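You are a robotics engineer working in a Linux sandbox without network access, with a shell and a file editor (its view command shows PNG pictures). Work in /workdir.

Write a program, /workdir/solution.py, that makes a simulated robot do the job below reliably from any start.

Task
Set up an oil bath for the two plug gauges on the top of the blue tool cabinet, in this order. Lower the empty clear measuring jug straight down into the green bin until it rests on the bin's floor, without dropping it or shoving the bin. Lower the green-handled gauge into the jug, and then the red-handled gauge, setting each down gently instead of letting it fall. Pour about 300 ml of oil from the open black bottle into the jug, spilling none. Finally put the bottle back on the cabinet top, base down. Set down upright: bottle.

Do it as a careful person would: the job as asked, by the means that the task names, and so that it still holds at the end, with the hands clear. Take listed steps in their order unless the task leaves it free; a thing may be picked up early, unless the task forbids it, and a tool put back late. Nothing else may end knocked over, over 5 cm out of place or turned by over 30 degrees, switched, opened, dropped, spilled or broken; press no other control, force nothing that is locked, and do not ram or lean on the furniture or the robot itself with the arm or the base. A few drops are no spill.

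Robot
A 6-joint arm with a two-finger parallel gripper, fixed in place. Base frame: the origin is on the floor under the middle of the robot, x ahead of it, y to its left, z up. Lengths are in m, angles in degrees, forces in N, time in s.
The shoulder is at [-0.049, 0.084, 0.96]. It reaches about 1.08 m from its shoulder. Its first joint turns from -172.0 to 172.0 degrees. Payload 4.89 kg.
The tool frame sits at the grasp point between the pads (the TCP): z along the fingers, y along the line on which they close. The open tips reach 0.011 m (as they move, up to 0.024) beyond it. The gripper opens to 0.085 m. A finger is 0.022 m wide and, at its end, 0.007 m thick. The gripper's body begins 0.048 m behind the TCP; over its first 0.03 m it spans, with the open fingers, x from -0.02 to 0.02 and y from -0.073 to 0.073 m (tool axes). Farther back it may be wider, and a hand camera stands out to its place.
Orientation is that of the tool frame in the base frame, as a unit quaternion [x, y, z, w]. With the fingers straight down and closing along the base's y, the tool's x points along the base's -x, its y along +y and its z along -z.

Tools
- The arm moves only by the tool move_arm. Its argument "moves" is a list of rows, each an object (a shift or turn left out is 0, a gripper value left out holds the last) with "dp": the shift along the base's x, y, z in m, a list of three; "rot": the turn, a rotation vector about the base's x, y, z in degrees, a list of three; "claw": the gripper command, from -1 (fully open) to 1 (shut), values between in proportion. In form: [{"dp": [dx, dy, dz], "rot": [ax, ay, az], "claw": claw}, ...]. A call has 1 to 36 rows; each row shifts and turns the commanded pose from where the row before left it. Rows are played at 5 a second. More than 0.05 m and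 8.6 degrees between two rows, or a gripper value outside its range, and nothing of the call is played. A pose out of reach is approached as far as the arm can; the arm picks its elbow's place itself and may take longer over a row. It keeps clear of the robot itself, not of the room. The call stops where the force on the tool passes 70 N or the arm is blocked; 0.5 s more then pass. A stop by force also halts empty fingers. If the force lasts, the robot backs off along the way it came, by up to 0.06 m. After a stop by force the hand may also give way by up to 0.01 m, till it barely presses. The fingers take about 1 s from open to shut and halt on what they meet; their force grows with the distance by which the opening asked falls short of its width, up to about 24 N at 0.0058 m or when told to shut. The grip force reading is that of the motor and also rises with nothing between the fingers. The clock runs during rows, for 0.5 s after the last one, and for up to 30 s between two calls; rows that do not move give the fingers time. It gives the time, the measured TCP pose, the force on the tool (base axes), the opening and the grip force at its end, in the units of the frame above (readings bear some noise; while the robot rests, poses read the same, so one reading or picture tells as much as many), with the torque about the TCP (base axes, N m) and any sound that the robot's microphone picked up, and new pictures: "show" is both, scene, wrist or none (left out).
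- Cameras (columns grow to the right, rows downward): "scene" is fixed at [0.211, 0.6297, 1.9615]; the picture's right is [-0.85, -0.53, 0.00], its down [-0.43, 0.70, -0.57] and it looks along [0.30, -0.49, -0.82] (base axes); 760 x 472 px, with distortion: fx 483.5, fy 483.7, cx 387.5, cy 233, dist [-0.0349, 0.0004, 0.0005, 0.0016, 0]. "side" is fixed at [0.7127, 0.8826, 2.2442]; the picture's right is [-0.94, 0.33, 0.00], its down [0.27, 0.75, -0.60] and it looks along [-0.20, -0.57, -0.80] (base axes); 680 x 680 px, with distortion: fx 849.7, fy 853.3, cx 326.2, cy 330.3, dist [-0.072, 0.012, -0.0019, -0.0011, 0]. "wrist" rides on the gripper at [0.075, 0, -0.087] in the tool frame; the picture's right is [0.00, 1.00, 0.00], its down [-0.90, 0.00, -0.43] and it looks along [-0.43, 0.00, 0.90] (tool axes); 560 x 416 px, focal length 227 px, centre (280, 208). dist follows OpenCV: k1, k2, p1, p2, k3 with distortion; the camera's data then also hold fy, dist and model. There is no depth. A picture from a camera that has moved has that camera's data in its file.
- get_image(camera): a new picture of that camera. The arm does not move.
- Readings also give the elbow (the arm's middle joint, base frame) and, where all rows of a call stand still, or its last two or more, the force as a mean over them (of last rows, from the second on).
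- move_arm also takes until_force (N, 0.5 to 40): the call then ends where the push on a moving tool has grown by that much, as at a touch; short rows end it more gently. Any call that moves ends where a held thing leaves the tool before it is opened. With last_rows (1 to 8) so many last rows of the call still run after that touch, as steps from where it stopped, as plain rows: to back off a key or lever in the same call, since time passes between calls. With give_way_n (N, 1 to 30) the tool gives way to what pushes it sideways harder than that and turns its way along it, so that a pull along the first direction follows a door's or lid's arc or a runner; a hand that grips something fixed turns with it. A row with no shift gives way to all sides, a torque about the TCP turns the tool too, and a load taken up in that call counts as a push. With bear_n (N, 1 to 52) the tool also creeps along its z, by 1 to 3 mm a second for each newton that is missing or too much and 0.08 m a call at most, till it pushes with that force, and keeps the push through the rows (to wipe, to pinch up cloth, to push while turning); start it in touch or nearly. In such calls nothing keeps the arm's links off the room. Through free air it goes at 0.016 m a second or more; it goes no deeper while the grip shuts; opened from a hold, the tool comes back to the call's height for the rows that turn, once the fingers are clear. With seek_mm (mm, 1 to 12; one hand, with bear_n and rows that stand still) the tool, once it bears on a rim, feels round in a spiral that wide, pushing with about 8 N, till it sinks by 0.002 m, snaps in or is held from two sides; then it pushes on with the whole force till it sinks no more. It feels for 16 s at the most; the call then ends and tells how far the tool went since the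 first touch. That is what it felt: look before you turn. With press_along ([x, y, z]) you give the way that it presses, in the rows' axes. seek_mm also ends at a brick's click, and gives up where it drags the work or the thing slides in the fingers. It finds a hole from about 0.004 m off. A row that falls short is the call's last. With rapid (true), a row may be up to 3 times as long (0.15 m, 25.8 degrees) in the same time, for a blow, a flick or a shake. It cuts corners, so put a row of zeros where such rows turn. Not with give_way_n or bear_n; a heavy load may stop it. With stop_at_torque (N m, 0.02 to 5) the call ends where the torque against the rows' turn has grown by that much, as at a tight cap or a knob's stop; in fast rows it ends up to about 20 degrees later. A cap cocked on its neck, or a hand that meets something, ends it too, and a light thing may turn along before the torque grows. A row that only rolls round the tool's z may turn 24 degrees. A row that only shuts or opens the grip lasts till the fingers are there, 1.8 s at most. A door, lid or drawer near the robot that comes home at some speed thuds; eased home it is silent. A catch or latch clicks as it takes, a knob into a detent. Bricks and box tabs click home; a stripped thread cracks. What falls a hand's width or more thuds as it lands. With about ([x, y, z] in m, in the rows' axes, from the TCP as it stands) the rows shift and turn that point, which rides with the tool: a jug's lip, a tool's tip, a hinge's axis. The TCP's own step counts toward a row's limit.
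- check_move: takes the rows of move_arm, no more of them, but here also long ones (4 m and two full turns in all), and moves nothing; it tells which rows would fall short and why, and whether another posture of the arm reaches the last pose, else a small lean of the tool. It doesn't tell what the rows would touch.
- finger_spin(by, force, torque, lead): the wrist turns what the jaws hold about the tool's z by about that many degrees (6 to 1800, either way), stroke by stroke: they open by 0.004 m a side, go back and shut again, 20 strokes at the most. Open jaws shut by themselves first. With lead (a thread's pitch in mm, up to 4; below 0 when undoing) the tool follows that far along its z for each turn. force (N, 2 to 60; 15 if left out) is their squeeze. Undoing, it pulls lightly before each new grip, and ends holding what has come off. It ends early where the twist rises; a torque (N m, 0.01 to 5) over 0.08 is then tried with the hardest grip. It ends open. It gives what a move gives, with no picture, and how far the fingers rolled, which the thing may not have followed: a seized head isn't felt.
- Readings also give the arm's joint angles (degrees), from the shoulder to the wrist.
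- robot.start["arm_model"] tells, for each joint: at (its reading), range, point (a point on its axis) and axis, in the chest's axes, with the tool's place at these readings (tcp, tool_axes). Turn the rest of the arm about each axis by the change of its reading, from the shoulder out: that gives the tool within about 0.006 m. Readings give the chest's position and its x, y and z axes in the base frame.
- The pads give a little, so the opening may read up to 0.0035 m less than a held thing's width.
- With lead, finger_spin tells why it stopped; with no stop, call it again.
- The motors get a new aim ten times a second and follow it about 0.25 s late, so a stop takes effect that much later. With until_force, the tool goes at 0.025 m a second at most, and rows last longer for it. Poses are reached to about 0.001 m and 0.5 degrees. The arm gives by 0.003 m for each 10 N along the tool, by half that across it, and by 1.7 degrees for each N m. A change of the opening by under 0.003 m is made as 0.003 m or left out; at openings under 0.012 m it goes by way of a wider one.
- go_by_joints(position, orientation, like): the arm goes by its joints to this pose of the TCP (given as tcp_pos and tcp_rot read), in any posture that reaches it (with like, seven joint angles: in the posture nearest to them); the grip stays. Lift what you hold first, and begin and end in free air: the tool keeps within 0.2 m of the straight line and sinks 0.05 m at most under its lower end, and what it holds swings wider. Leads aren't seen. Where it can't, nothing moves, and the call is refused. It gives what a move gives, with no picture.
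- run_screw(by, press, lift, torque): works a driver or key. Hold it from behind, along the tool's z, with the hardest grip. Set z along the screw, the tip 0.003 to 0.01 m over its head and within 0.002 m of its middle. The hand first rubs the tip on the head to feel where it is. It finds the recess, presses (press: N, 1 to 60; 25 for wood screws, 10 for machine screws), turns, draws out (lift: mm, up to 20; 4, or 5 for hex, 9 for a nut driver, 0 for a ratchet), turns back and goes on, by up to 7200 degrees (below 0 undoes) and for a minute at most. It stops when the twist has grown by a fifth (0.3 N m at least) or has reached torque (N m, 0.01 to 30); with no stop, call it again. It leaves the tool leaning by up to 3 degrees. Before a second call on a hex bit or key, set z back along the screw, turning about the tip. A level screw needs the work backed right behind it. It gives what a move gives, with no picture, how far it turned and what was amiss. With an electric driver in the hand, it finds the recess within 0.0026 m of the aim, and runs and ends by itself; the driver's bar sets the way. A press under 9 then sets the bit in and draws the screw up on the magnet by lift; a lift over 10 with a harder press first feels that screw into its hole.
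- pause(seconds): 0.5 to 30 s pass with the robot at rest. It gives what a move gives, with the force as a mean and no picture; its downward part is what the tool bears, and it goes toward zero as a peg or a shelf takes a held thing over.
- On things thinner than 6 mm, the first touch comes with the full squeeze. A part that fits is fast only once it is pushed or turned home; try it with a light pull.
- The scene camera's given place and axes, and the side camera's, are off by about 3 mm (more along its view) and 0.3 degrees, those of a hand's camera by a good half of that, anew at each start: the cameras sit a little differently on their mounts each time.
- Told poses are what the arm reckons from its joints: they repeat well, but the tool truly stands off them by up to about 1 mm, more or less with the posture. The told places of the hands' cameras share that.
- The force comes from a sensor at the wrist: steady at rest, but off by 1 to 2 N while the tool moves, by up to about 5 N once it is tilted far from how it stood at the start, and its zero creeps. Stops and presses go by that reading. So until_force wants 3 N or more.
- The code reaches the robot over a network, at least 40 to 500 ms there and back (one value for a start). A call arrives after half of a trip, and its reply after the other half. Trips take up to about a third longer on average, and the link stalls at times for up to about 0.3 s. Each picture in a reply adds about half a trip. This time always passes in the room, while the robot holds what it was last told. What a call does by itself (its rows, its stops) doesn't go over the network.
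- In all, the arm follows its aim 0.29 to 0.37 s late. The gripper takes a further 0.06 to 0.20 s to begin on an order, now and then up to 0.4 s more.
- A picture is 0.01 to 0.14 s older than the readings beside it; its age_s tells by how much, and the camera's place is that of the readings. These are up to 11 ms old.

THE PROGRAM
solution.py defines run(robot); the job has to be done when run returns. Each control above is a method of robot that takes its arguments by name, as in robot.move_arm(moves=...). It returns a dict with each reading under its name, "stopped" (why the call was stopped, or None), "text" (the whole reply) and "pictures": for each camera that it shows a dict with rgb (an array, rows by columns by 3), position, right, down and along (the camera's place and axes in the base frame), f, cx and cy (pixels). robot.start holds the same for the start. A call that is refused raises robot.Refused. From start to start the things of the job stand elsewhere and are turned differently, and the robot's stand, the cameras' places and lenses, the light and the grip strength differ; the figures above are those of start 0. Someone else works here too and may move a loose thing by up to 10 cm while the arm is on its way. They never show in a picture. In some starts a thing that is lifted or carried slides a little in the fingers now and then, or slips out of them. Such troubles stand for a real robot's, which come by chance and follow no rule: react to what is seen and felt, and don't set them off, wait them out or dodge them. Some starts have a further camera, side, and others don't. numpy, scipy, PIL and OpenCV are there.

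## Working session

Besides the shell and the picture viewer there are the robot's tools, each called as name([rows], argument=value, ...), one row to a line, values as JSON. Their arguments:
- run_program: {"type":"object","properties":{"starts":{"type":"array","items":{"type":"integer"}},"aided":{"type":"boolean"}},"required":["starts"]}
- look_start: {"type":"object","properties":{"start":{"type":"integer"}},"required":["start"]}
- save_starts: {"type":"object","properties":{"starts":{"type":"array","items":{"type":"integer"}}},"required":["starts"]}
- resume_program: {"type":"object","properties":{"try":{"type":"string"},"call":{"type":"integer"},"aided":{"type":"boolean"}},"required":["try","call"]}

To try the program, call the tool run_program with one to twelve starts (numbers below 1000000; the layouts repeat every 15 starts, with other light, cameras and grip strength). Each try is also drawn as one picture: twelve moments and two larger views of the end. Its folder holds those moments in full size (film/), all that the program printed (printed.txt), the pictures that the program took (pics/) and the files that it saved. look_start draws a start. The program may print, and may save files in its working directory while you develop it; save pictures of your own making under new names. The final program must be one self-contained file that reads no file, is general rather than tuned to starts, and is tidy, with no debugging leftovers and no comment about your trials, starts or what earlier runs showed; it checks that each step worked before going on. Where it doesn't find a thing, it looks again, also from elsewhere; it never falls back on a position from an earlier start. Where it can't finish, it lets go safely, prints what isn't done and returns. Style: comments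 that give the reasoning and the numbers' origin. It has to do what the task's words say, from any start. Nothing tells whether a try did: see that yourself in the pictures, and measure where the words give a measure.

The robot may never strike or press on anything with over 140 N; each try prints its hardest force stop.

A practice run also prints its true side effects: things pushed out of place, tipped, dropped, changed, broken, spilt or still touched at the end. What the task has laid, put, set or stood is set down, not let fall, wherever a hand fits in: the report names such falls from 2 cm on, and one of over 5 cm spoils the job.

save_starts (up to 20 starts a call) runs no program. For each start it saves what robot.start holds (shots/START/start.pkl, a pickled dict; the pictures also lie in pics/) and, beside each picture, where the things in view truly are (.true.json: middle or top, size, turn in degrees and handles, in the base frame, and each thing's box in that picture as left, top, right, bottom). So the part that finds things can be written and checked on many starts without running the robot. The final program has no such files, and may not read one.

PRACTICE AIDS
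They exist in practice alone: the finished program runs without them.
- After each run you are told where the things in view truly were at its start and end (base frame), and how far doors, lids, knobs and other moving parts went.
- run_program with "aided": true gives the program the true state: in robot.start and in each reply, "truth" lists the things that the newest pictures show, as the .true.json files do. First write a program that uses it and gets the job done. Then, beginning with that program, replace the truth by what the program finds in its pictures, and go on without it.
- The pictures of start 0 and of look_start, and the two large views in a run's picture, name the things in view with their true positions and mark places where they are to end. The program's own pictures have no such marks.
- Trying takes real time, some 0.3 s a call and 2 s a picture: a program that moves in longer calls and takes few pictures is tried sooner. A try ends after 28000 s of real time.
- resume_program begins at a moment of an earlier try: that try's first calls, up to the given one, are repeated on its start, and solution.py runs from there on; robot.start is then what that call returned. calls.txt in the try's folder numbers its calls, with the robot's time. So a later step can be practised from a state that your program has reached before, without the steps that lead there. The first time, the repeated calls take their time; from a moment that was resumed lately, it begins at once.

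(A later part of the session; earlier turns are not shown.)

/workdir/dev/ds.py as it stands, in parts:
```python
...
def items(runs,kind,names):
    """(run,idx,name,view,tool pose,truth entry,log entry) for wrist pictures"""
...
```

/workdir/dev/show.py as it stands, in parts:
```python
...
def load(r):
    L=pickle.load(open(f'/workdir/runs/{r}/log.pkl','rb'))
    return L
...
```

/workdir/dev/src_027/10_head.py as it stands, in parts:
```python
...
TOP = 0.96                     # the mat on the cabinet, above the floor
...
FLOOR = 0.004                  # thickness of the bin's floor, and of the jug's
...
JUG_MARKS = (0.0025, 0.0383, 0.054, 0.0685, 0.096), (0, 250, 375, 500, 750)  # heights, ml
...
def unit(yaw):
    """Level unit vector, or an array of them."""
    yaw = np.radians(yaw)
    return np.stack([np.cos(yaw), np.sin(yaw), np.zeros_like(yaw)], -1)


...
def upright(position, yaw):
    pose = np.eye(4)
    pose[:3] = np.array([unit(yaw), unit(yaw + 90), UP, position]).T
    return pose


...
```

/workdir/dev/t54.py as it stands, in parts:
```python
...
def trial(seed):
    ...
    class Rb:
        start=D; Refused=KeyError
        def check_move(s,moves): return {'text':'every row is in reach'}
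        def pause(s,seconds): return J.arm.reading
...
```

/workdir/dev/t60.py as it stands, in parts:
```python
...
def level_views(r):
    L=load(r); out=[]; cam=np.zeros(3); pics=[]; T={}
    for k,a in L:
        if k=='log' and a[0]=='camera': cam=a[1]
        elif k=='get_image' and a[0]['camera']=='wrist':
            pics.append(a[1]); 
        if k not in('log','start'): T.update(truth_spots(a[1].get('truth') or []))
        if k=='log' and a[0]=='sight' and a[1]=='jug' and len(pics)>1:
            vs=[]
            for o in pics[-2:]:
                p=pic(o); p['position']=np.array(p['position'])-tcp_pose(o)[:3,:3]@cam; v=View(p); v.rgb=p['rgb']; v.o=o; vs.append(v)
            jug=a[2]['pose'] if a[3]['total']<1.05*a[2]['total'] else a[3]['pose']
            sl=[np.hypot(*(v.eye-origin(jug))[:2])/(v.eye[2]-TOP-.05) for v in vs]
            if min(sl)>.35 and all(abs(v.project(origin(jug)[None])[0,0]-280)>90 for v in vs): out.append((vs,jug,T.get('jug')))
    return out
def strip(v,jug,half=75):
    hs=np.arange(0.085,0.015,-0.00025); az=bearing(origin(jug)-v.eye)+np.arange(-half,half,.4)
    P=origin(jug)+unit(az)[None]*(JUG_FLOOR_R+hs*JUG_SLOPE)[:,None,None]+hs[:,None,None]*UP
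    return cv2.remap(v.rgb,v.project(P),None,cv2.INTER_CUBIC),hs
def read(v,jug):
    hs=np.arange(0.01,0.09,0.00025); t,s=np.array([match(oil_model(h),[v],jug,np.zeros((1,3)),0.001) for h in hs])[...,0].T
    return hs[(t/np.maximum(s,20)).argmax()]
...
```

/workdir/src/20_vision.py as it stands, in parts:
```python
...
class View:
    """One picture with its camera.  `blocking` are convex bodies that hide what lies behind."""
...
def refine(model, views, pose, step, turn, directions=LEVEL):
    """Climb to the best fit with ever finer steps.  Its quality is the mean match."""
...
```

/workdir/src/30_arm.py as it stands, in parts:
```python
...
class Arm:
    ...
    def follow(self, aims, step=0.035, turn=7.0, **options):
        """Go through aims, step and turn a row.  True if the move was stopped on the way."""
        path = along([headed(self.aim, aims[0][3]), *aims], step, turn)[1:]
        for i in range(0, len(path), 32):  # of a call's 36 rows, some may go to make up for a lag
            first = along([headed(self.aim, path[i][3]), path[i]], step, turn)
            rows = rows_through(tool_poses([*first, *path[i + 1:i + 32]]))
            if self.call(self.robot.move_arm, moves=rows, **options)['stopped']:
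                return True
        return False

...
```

View /workdir/dev/m.png

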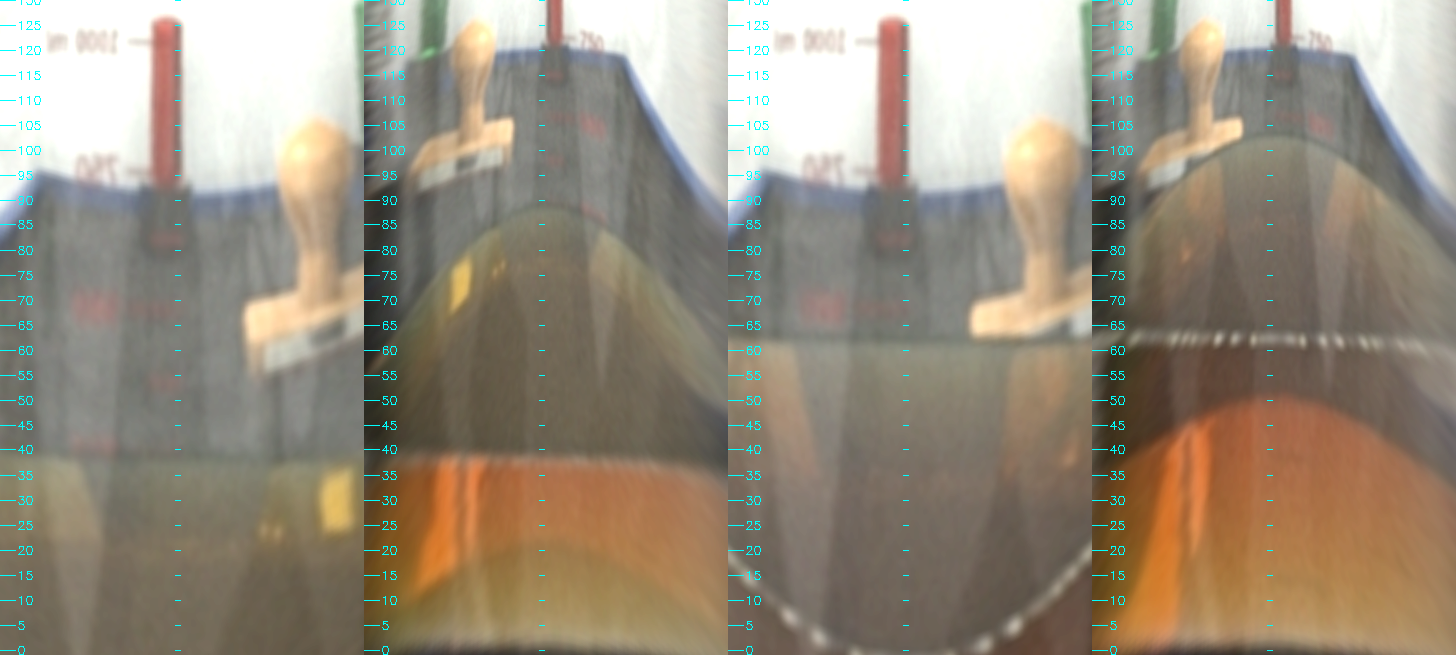

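```bash
cd /workdir/dev && python - <<'E'
s=open('t60.py').read()
s=s.replace("pics.append(a[1]); ","pics.append({**last,**a[1]})").replace("        if k not in('log','start'): T.update","        if k not in('log','start') and 'tcp_rot' in a[1]: last=a[1]\n        if k not in('log','start'): T.update").replace("T={}\n","T={}; last=L[0][1]\n")
open('t60.py','w').write(s)
E
python t60.py 031_start1 031_start9 032_start6 032_start8
```

```text
031_start1 12
  dj [ 0.5 -0.2  0. ] [np.float64(42.0), np.float64(45.8)]
  dj [ 0.9 -0.6  0. ] [np.float64(52.5), np.float64(55.5)]
031_start9 12
  dj [-0.1 -1.5  0. ] [np.float64(43.3), np.float64(46.5)]
  dj [ 0.2 -1.2  0. ] [np.float64(55.3), np.float64(55.8)]
032_start6 6
  dj [-0.2 -1.1  0. ] [np.float64(42.0), np.float64(42.5)]
  dj [-0.2 -1.1  0. ] [np.float64(49.3), np.float64(51.0)]
032_start8 6
  dj [-0.9  1.   0. ] [np.float64(45.8), np.float64(43.0)]
  dj [-0.3  1.4  0. ] [np.float64(54.5), np.float64(51.5)]
```

View /workdir/dev/m.png

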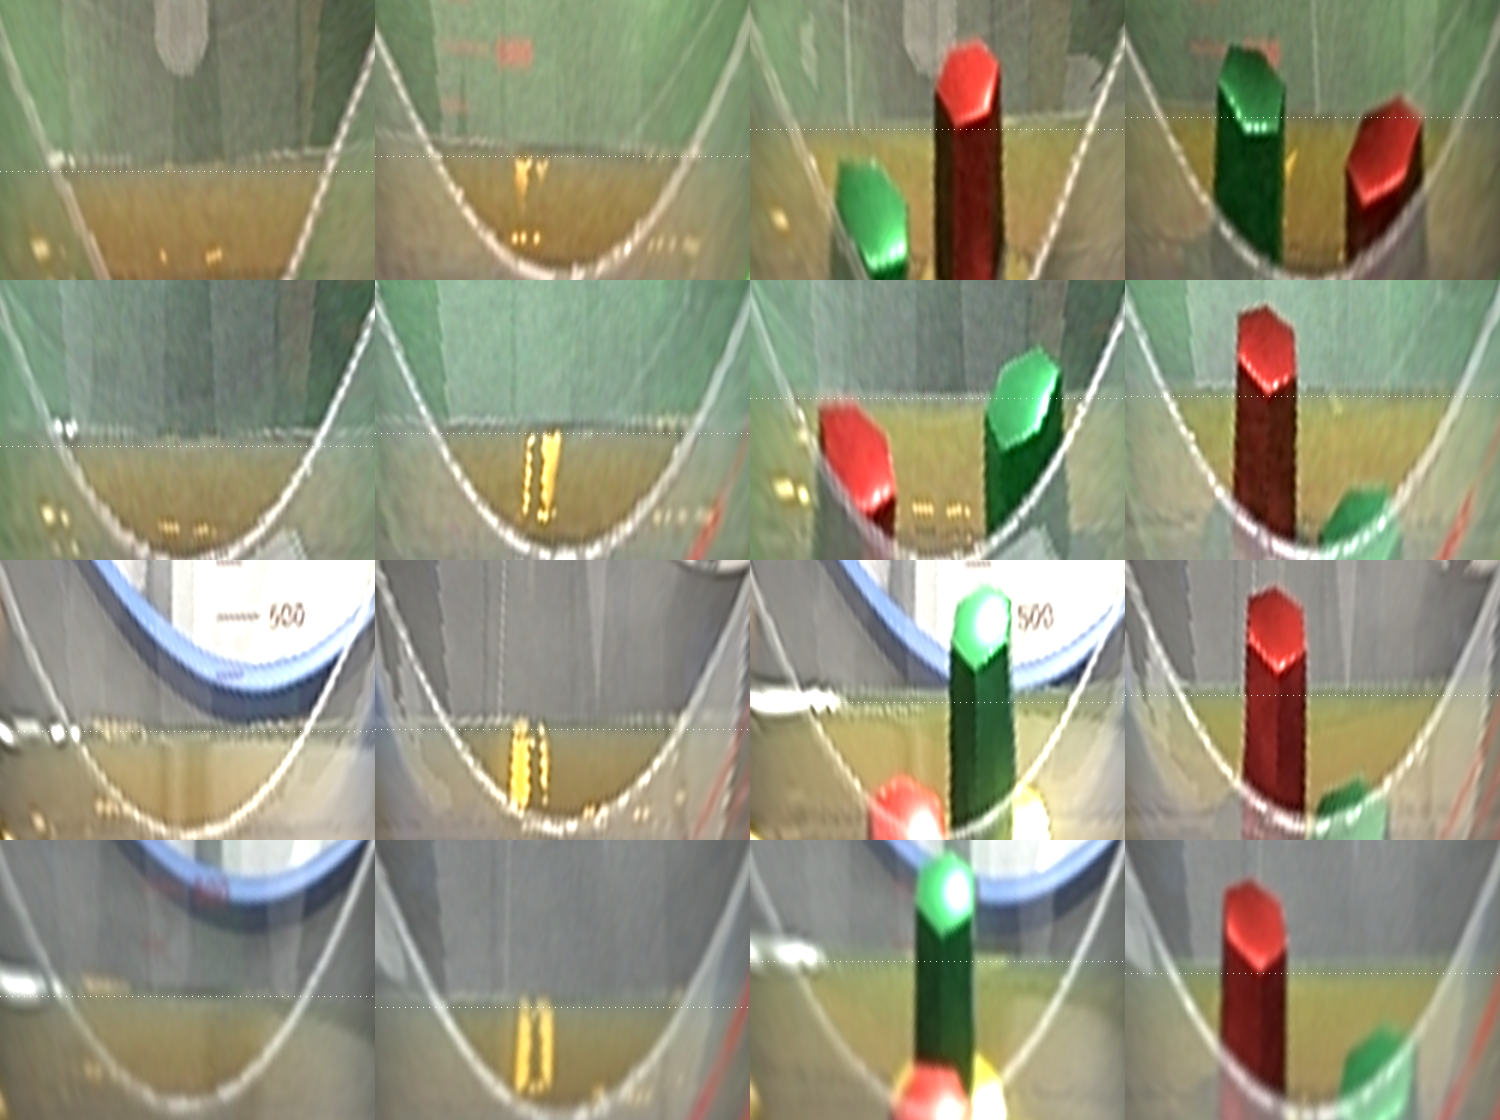

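```bash
cd /workdir/dev && python show.py tgs 032_start8 | sed -n 1,40p | cut -c1-170; for s in 1007 900010; do echo == $s; awk '{printf "%s:%s:%s ", $1,$2,substr($4,1,1)}' ../runs/030_start$s/calls.txt | cut -c1-10; ls ../runs/030_start$s/pics | grep png | tr '\n' ' ' | sed 's/_wrist.png/w/g;s/_scene.png/s/g;s/_side.png/d/g'; echo; done
```

```text
== 032_start8
15 [16] w sight bottle 0.50/0.55 moved 1 bot(+0.8 +0.4 -0.3)
27 [29] w sight bottle 0.53/0.53 moved 0 bot(-0.3 -0.3 +5.2)
31 [34] w sight bottle 0.55/0.54 moved 1 bot(+0.1 +0.8 +0.2)
36 [40] grip bottle 0.54 tilt 4.1 nominal 0.1 d [ 5. -1. -7.] true 1 [ 5. -2.  0.]
39 [44] s sight bin 0.35/0.35 moved 4 bin(-2.1 +4.4 -0.8)
40 [46] grip bottle 0.50 tilt 0.7 nominal -4.3 d [-6. -3. -8.] true 1 [-2. -1. -1.]
43 [50] grip bottle 0.48 tilt 0.9 nominal -5.1 d [-14.  -8. -19.] true 2 [-11.  -6. -12.]
45 83.5 touch bottle False [ 0.0002 -0.     -0.0105 -0.1732 -0.1734  0.0167] [0.4, 0.1, -3.3]
50 [59] s sight bin 0.32/0.32 moved 4 bin(-2.8 +4.0 -0.5)
51 [61] grip bottle 0.44 tilt 1.7 nominal -6.3 d [-18. -10. -21.] true 3 [ -7.  -2. -13.]
54 [65] grip bottle 0.37 tilt -0.2 nominal -8.2 d [-9. -5. -9.] true 1 [1. 2. 1.]
56 103.3 touch bottle True [ 0.0005 -0.0004  0.0007  0.018  -0.1606  0.3073] [0.4, -0.2, -5.2]
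61 [75] w sight bottle 0.56/0.56 moved 2 bot(+0.4 +1.6 +0.0)
65 [80] w sight bottle 0.50/0.55 moved 1 bot(+1.1 +1.6 +0.0)
68 [84] w sight bottle 0.55/0.56 moved 0 bot(+0.8 +1.2 +1.8)
72 [89] w sight bottle 0.56/0.56 moved 1 bot(-0.4 +1.6 -3.5)
74 [92] w sight bottle 0.56/0.56 moved 1 bot(+1.1 +2.3 -2.3)
76 [95] w sight bottle 0.58/0.58 moved 6 bot(-5.2 -1.1 +0.2)
81 [101] grip bottle 0.62 tilt -1.8 nominal 0.2 d [-1. -1. -1.] true 0 [-2. -1. -1.]
84 [106] grip bottle 0.51 tilt 23.8 nominal 24.8 d [ 0.  0. -2.] true 25 [-1.  1. -4.]
84 [106] w sight jug 0.30/0.30 moved 1 jug(+1.0 +0.3 -1.5)
84 [106] w sight bin 0.00/0.08 moved 276 bin(-276.5 +20.5 +172.7)
88 [113] s sight bin 0.57/0.57 moved 4 bin(+0.6 +4.8 -0.3)
90 [116] grip bottle 0.47 tilt 33.8 nominal 44.8 d [ 0. -1. -1.] true 35 [ 0.  0. -3.]
158 [197] grip bottle 0.54 tilt 16.0 nominal 25.0 d [ 1. -2. -0.] true 15 [ 0.  0. -2.]
161 [201] grip bottle 0.43 tilt 13.8 nominal 24.8 d [ 0.  1. -1.] true 15 [ 1.  2. -2.]
161 [201] w sight jug 0.39/0.39 moved 2 jug(-0.1 +1.4 -1.3)
164 [209] grip bottle 0.42 tilt 14.9 nominal 24.9 d [ 0.  0. -1.] true 15 [ 1.  1. -2.]
164 [209] w sight jug 0.50/0.50 moved 3 jug(-1.3 -1.6 -0.0)
164 [209] w sight bin 0.00/0.00 moved 274 bin(+192.2 +196.0 +27.7)
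168 [216] s sight bin 0.29/0.30 moved 5 bin(-1.3 +6.3 -1.8)
170 [219] grip bottle 0.38 tilt 42.9 nominal 53.9 d [ 1.  1. -1.] true 44 [ 1.  2. -3.]
191 [244] grip bottle 0.46 tilt 15.0 nominal 25.0 d [ 0.  0. -1.] true 15 [ 1.  2. -2.]
194 [248] grip bottle 0.50 tilt 12.7 nominal 24.7 d [ 1.  1. -1.] true 15 [ 2.  3. -2.]
194 [248] w sight jug 0.32/0.32 moved 3 jug(-0.1 +1.4 -0.8)
197 [256] s sight bin 0.08/0.10 moved 150 bin(-13.3 +150.2 -0.8)
200 [260] grip bottle 0.50 tilt 14.8 nominal 24.8 d [-0.  0. -1.] true 15 [ 1. -1. -2.]
200 [260] w sight bin 0.47/0.47 moved 1 bin(+0.2 +1.8 -0.3)
203 [265] grip bottle 0.53 tilt 2.2 nominal 12.2 d [-0. -0. -0.] true 3 [-2. -1. -1.]
== 1007
1:1.2:m 2:
000s 000d 000w 002w 003s 006w 010w 014w 018w 023w 026w 036w 040w 045w 047w 050w 056w 060w 064s 065w 069w 078w 081w 085w 088w 093w 096w 102w 105w 109s 110w 114w 119w 123w 126w 130w 134w 137w 139w 145w 148w 152s 153w 156w 162w 166w 169w 172w 175w 179w 183w 189w 192s 193w 196w 204w 208w 210w 213w 218w 221w 226s 228w 294w 298w 302s 303w 306w 313w 316w 320w 
== 900010
1:1.1:m 2:
000s 000d 000w 002w 003s 006w 010w 013w 017w 022w 025w 031w 035w 039s 040w 044w 053w 056w 061w 064w 070w 074w 078s 079w 083w 089w 092w 096w 099w 104w 106w 112w 116w 119s 120w 124w 129w 133w 136w 139w 142w 146w 150w 159w 162w 165w 169w 172w 176w 182w 185s 188w 191w 195w 203w 207w 209w 211w 217w 220w 226s 229w 233w 303w 308w 311w 316s 319w 323w 353w 357w 360s 363w 366w 369w 376w 380w 383w 
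```

```bash
cd /workdir && python - <<'E'
import cv2,numpy as np
def row(s,ids):
    out=[]
    for i in ids:
        t=cv2.resize(cv2.imread(f'runs/030_start{s}/pics/{i:03d}_wrist.png'),(392,291)); cv2.putText(t,f'{s}:{i}',(5,20),0,.6,(0,255,255),2); out.append(t)
    return np.hstack(out)
cv2.imwrite('dev/m.png',np.vstack([row(1007,[18,23,26,36]),row(900010,[172,176,182,188]),row(900010,[191,195,203,207]),row(900010,[209,211,217,220])]))
E
sed -n '10,40p' runs/030_start1007/calls.txt | grep -v check | tr '\n' ';' | sed 's/ s / /g;s/move_arm/m/g;s/get_image/i/g'; echo; sed -n '140,200p' runs/030_start900010/calls.txt | grep -v check | tr '\n' ';' | sed 's/ s / /g;s/move_arm/m/g;s/get_image/i/g'
```

```text
11 12.3 m;12 12.5 i;14 28.8 m;15 29.0 i;16 32.1 m;18 35.4 m;19 35.6 i;20 40.0 m;21 40.2 i;22 42.0 m;23 45.5 m;24 47.3 m;25 49.2 m;26 51.5 m;28 55.1 m;29 55.3 i;31 58.6 m;32 58.8 i;33 61.4 m;35 63.8 m;36 64.0 i;37 68.2 m;38 68.5 i;39 70.3 m;40 70.5 i;
140 240.5 i;142 242.8 m;143 242.9 i;145 245.2 m;146 245.3 i;147 247.7 m;149 249.3 m;150 249.4 i;151 252.1 m;152 254.8 m;153 256.5 m;154 258.0 m;155 258.1 i;157 266.3 m;158 266.4 i;160 272.6 m;161 272.8 i;163 279.2 m;164 279.3 i;165 280.6 m;166 282.3 m;167 282.4 i;168 283.5 m;169 287.2 m;170 289.0 m;171 290.7 m;173 296.3 m;174 296.4 i;175 298.8 m;177 301.8 m;178 302.0 i;179 307.1 m;180 307.2 i;181 311.4 m;182 311.6 i;183 314.0 m;184 317.1 m;185 319.4 m;186 321.2 m;187 321.3 i;189 327.8 m;190 327.9 i;193 338.1 m;194 339.6 m;195 339.7 i;197 344.8 m;198 344.9 i;200 349.4 m;
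```

View /workdir/dev/m.png

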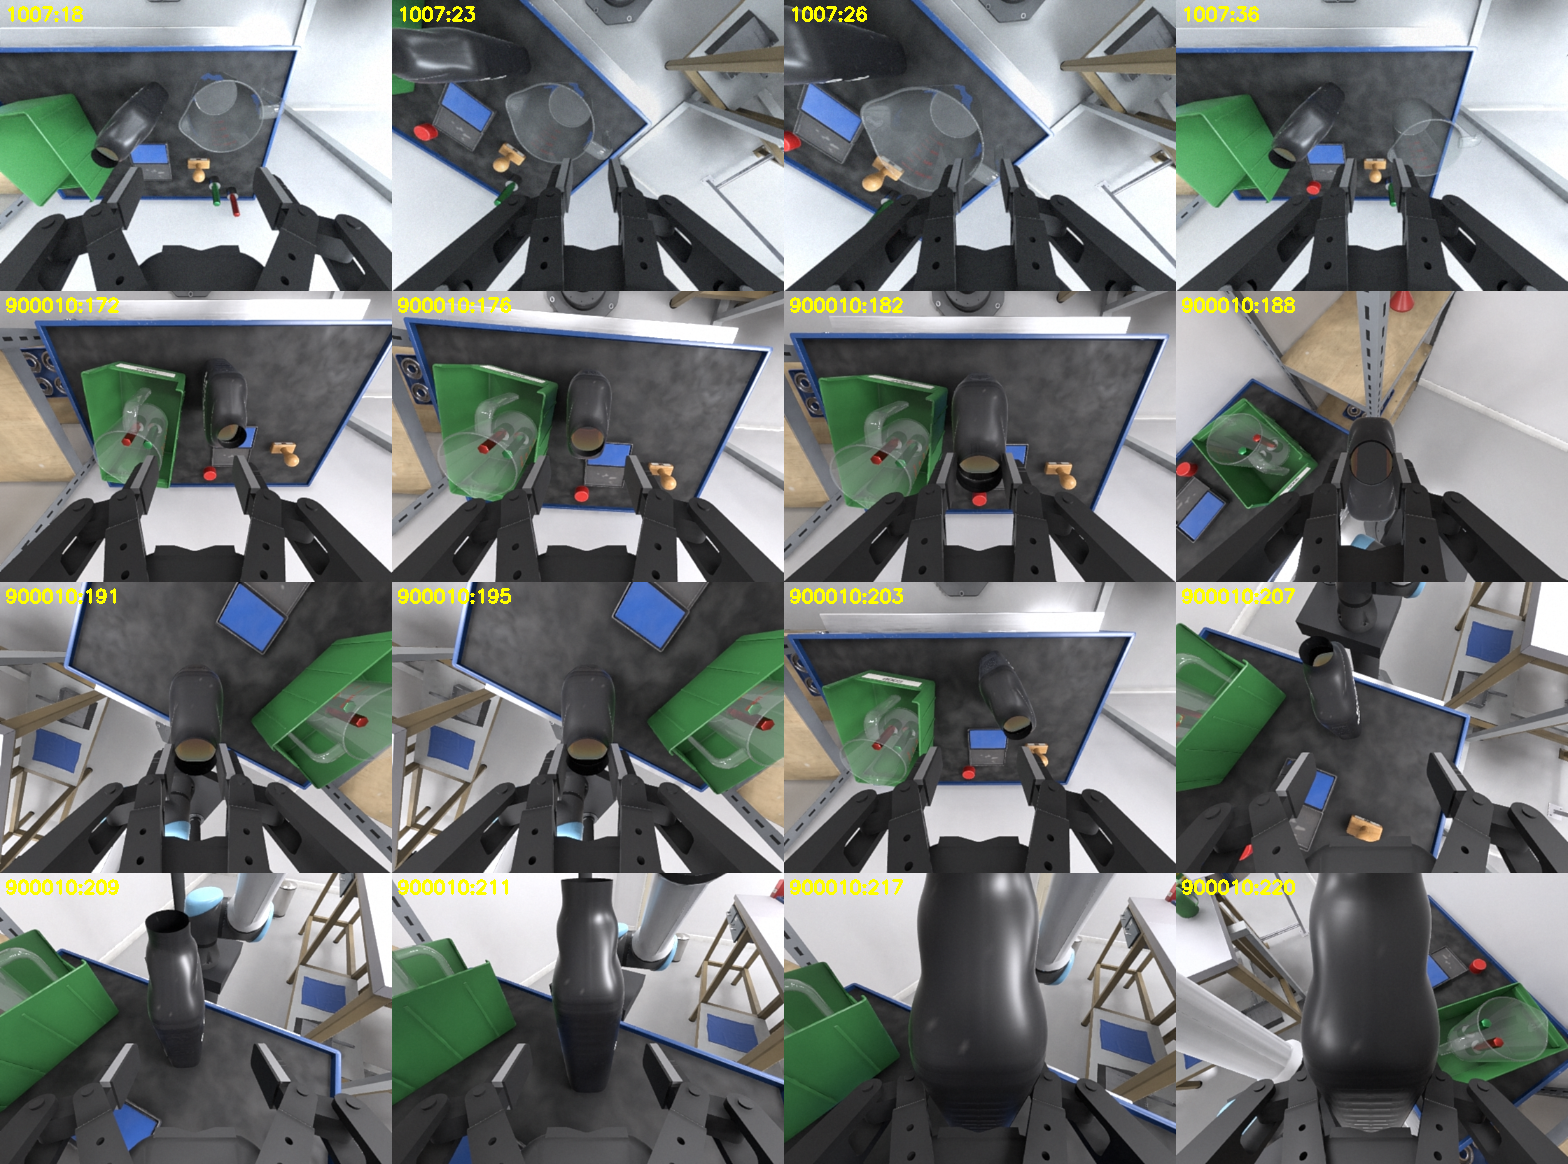

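```bash
cd /workdir && python - <<'E'
import cv2,numpy as np,json,glob
def row(s,ids):
    out=[]
    for i in ids:
        t=cv2.resize(cv2.imread(f'runs/030_start{s}/pics/{i:03d}_wrist.png'),(392,291)); cv2.putText(t,f'{s}:{i}',(5,20),0,.6,(0,255,255),2); out.append(t)
        print(i,np.round(json.load(open(f'runs/030_start{s}/pics/{i:03d}_wrist.json'))['position'],3),end='; ')
    return np.hstack(out)
cv2.imwrite('dev/m.png',np.vstack([row(900010,[142,146,150,159]),row(900010,[162,165,169,172])]))
E
echo; sed -n '120,175p' runs/030_start900010/calls.txt | tr '\n' ';' | sed 's/ s / /g;s/move_arm/m/g;s/get_image/i/g;s/check_move/c/g'
```

```text
142 [ 0.39  -0.089  1.426]; 146 [0.406 0.025 1.329]; 150 [0.435 0.065 1.314]; 159 [0.407 0.024 1.33 ]; 162 [0.389 0.251 1.426]; 165 [0.39  0.069 1.426]; 169 [ 0.39  -0.09   1.427]; 172 [0.406 0.025 1.328]; 
120 214.8 c;121 216.7 m;122 216.8 i;123 220.0 m;124 220.3 c;125 221.6 m;126 221.8 i;127 224.3 m;128 227.2 m;129 228.9 m;130 230.4 m;131 232.4 m;132 232.7 c;133 234.0 m;134 234.1 i;135 235.2 c;136 237.7 m;137 237.8 i;138 238.2 c;139 240.4 m;140 240.5 i;141 240.9 c;142 242.8 m;143 242.9 i;144 243.3 c;145 245.2 m;146 245.3 i;147 247.7 m;148 247.9 c;149 249.3 m;150 249.4 i;151 252.1 m;152 254.8 m;153 256.5 m;154 258.0 m;155 258.1 i;156 259.4 c;157 266.3 m;158 266.4 i;159 267.7 c;160 272.6 m;161 272.8 i;162 274.2 c;163 279.2 m;164 279.3 i;165 280.6 m;166 282.3 m;167 282.4 i;168 283.5 m;169 287.2 m;170 289.0 m;171 290.7 m;172 291.0 c;173 296.3 m;174 296.4 i;175 298.8 m;
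```

View /workdir/dev/m.png

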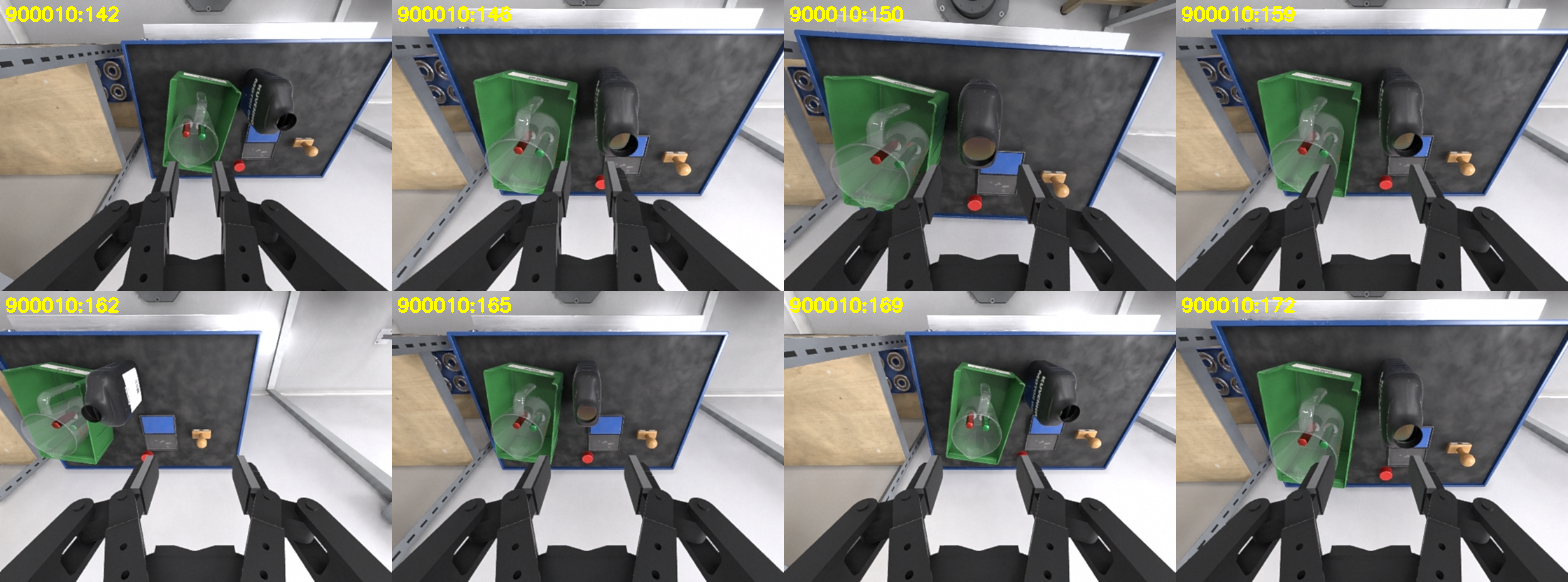

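```bash
cd /workdir/dev && cat > t61.py <<'E'
from t60 import *
ends={212:(.65,-.131,10),213:(.591,-.149,179),214:(.648,-.125,-4),1007:(.649,-.129,9),2012:(.648,-.131,7),3003:(.591,-.15,-179),4009:(.649,-.126,-6),50014:(.654,-.131,-6),60006:(.684,-.189,30),70005:(.559,-.089,93),800003:(.579,-.205,7),900010:(.584,-.094,167)}
tiles=[]
for s,(x,y,a) in ends.items():
    vs=[]
    for f in sorted(glob.glob(f'../runs/030_start{s}/pics/*wrist.png'))[-2:]:
        c=json.load(open(f[:-4]+'.json')); c['rgb']=cv2.imread(f)[...,::-1].copy(); v=View(c); v.rgb=c['rgb']; vs.append(v)
    jug=upright(np.array([x,y,TOP+FLOOR])-0.015*unit(a),a); row=[]
    for v in vs:
        j=refine(jug_lines,[v],jug,.001,0).pose
        t,hs=strip(v,j,50); t=np.clip(t*1.5,0,255).astype(np.uint8)
        for ml in (270,300,330):
            yy=int((0.085-np.interp(ml+65,JUG_MARKS[1],JUG_MARKS[0]))/0.00025); t[yy,:(30 if ml==300 else 14)]=(0,255,255); t[yy,-(30 if ml==300 else 14):]=(0,255,255)
        t=t[40:220].copy(); cv2.putText(t,str(s),(3,14),0,.5,(255,255,255),1); row.append(t)
    tiles.append(np.hstack(row))
cv2.imwrite('m.png',np.vstack([np.hstack(tiles[i:i+3]) for i in range(0,12,3)])[...,::-1])
E
python t61.py
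```

```text
(no output)
```

View /workdir/dev/m.png

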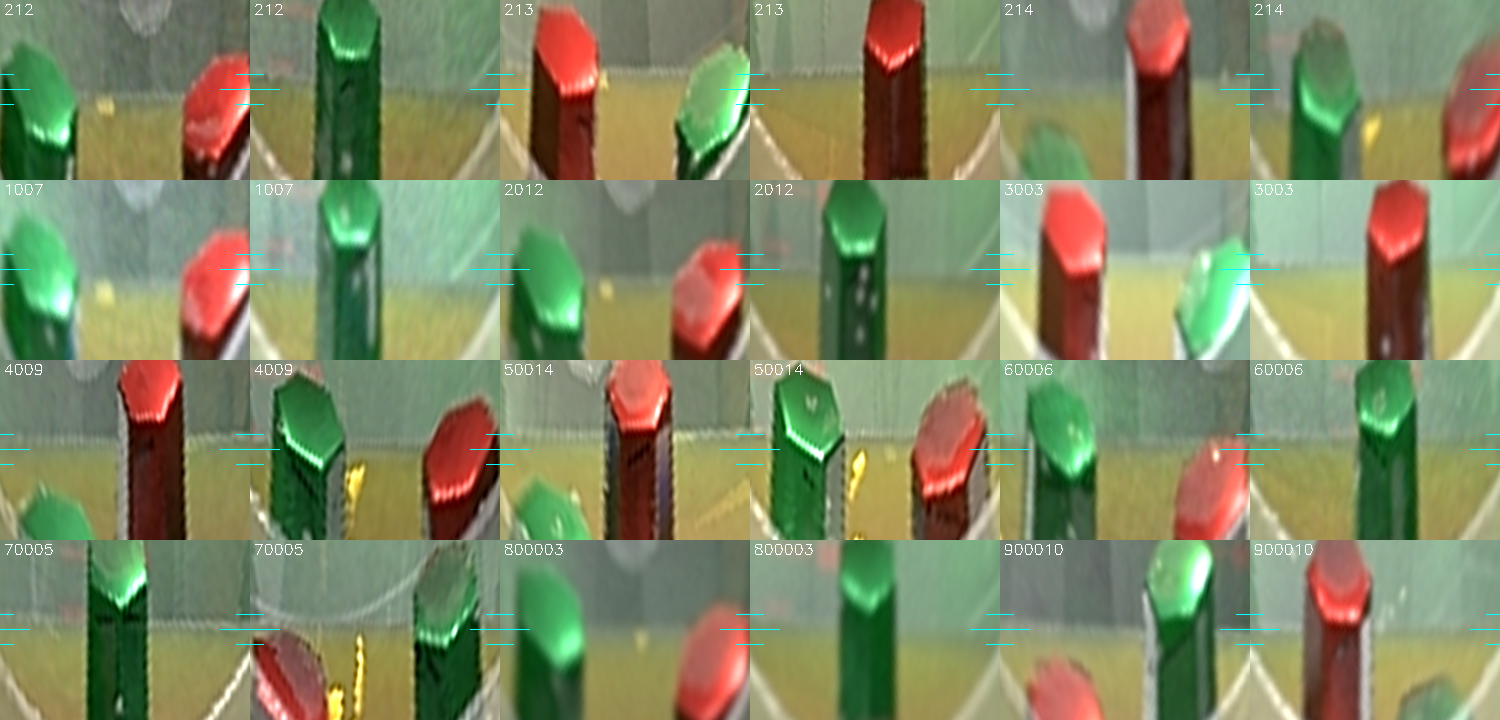

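```bash
cd /workdir && cp dev/final_029.py solution.py && cmp solution.py runs/030_start212/solution.py && echo restored && python - <<'E'
import cv2,numpy as np,json,glob,os
fs=[f for f in sorted(glob.glob('runs/030_start3003/pics/*wrist.png')) if 138<int(os.path.basename(f)[:3])<245]
print(len(fs)); out=[]
for f in fs[:25]:
    t=cv2.resize(cv2.imread(f),(300,223)); cv2.putText(t,os.path.basename(f)[:3],(5,20),0,.6,(0,255,255),2); out.append(t)
out+=[out[0]*0]*(-len(out)%5)
cv2.imwrite('dev/m.png',np.vstack([np.hstack(out[i:i+5]) for i in range(0,len(out),5)]))
E
```

```text
restored
20
```

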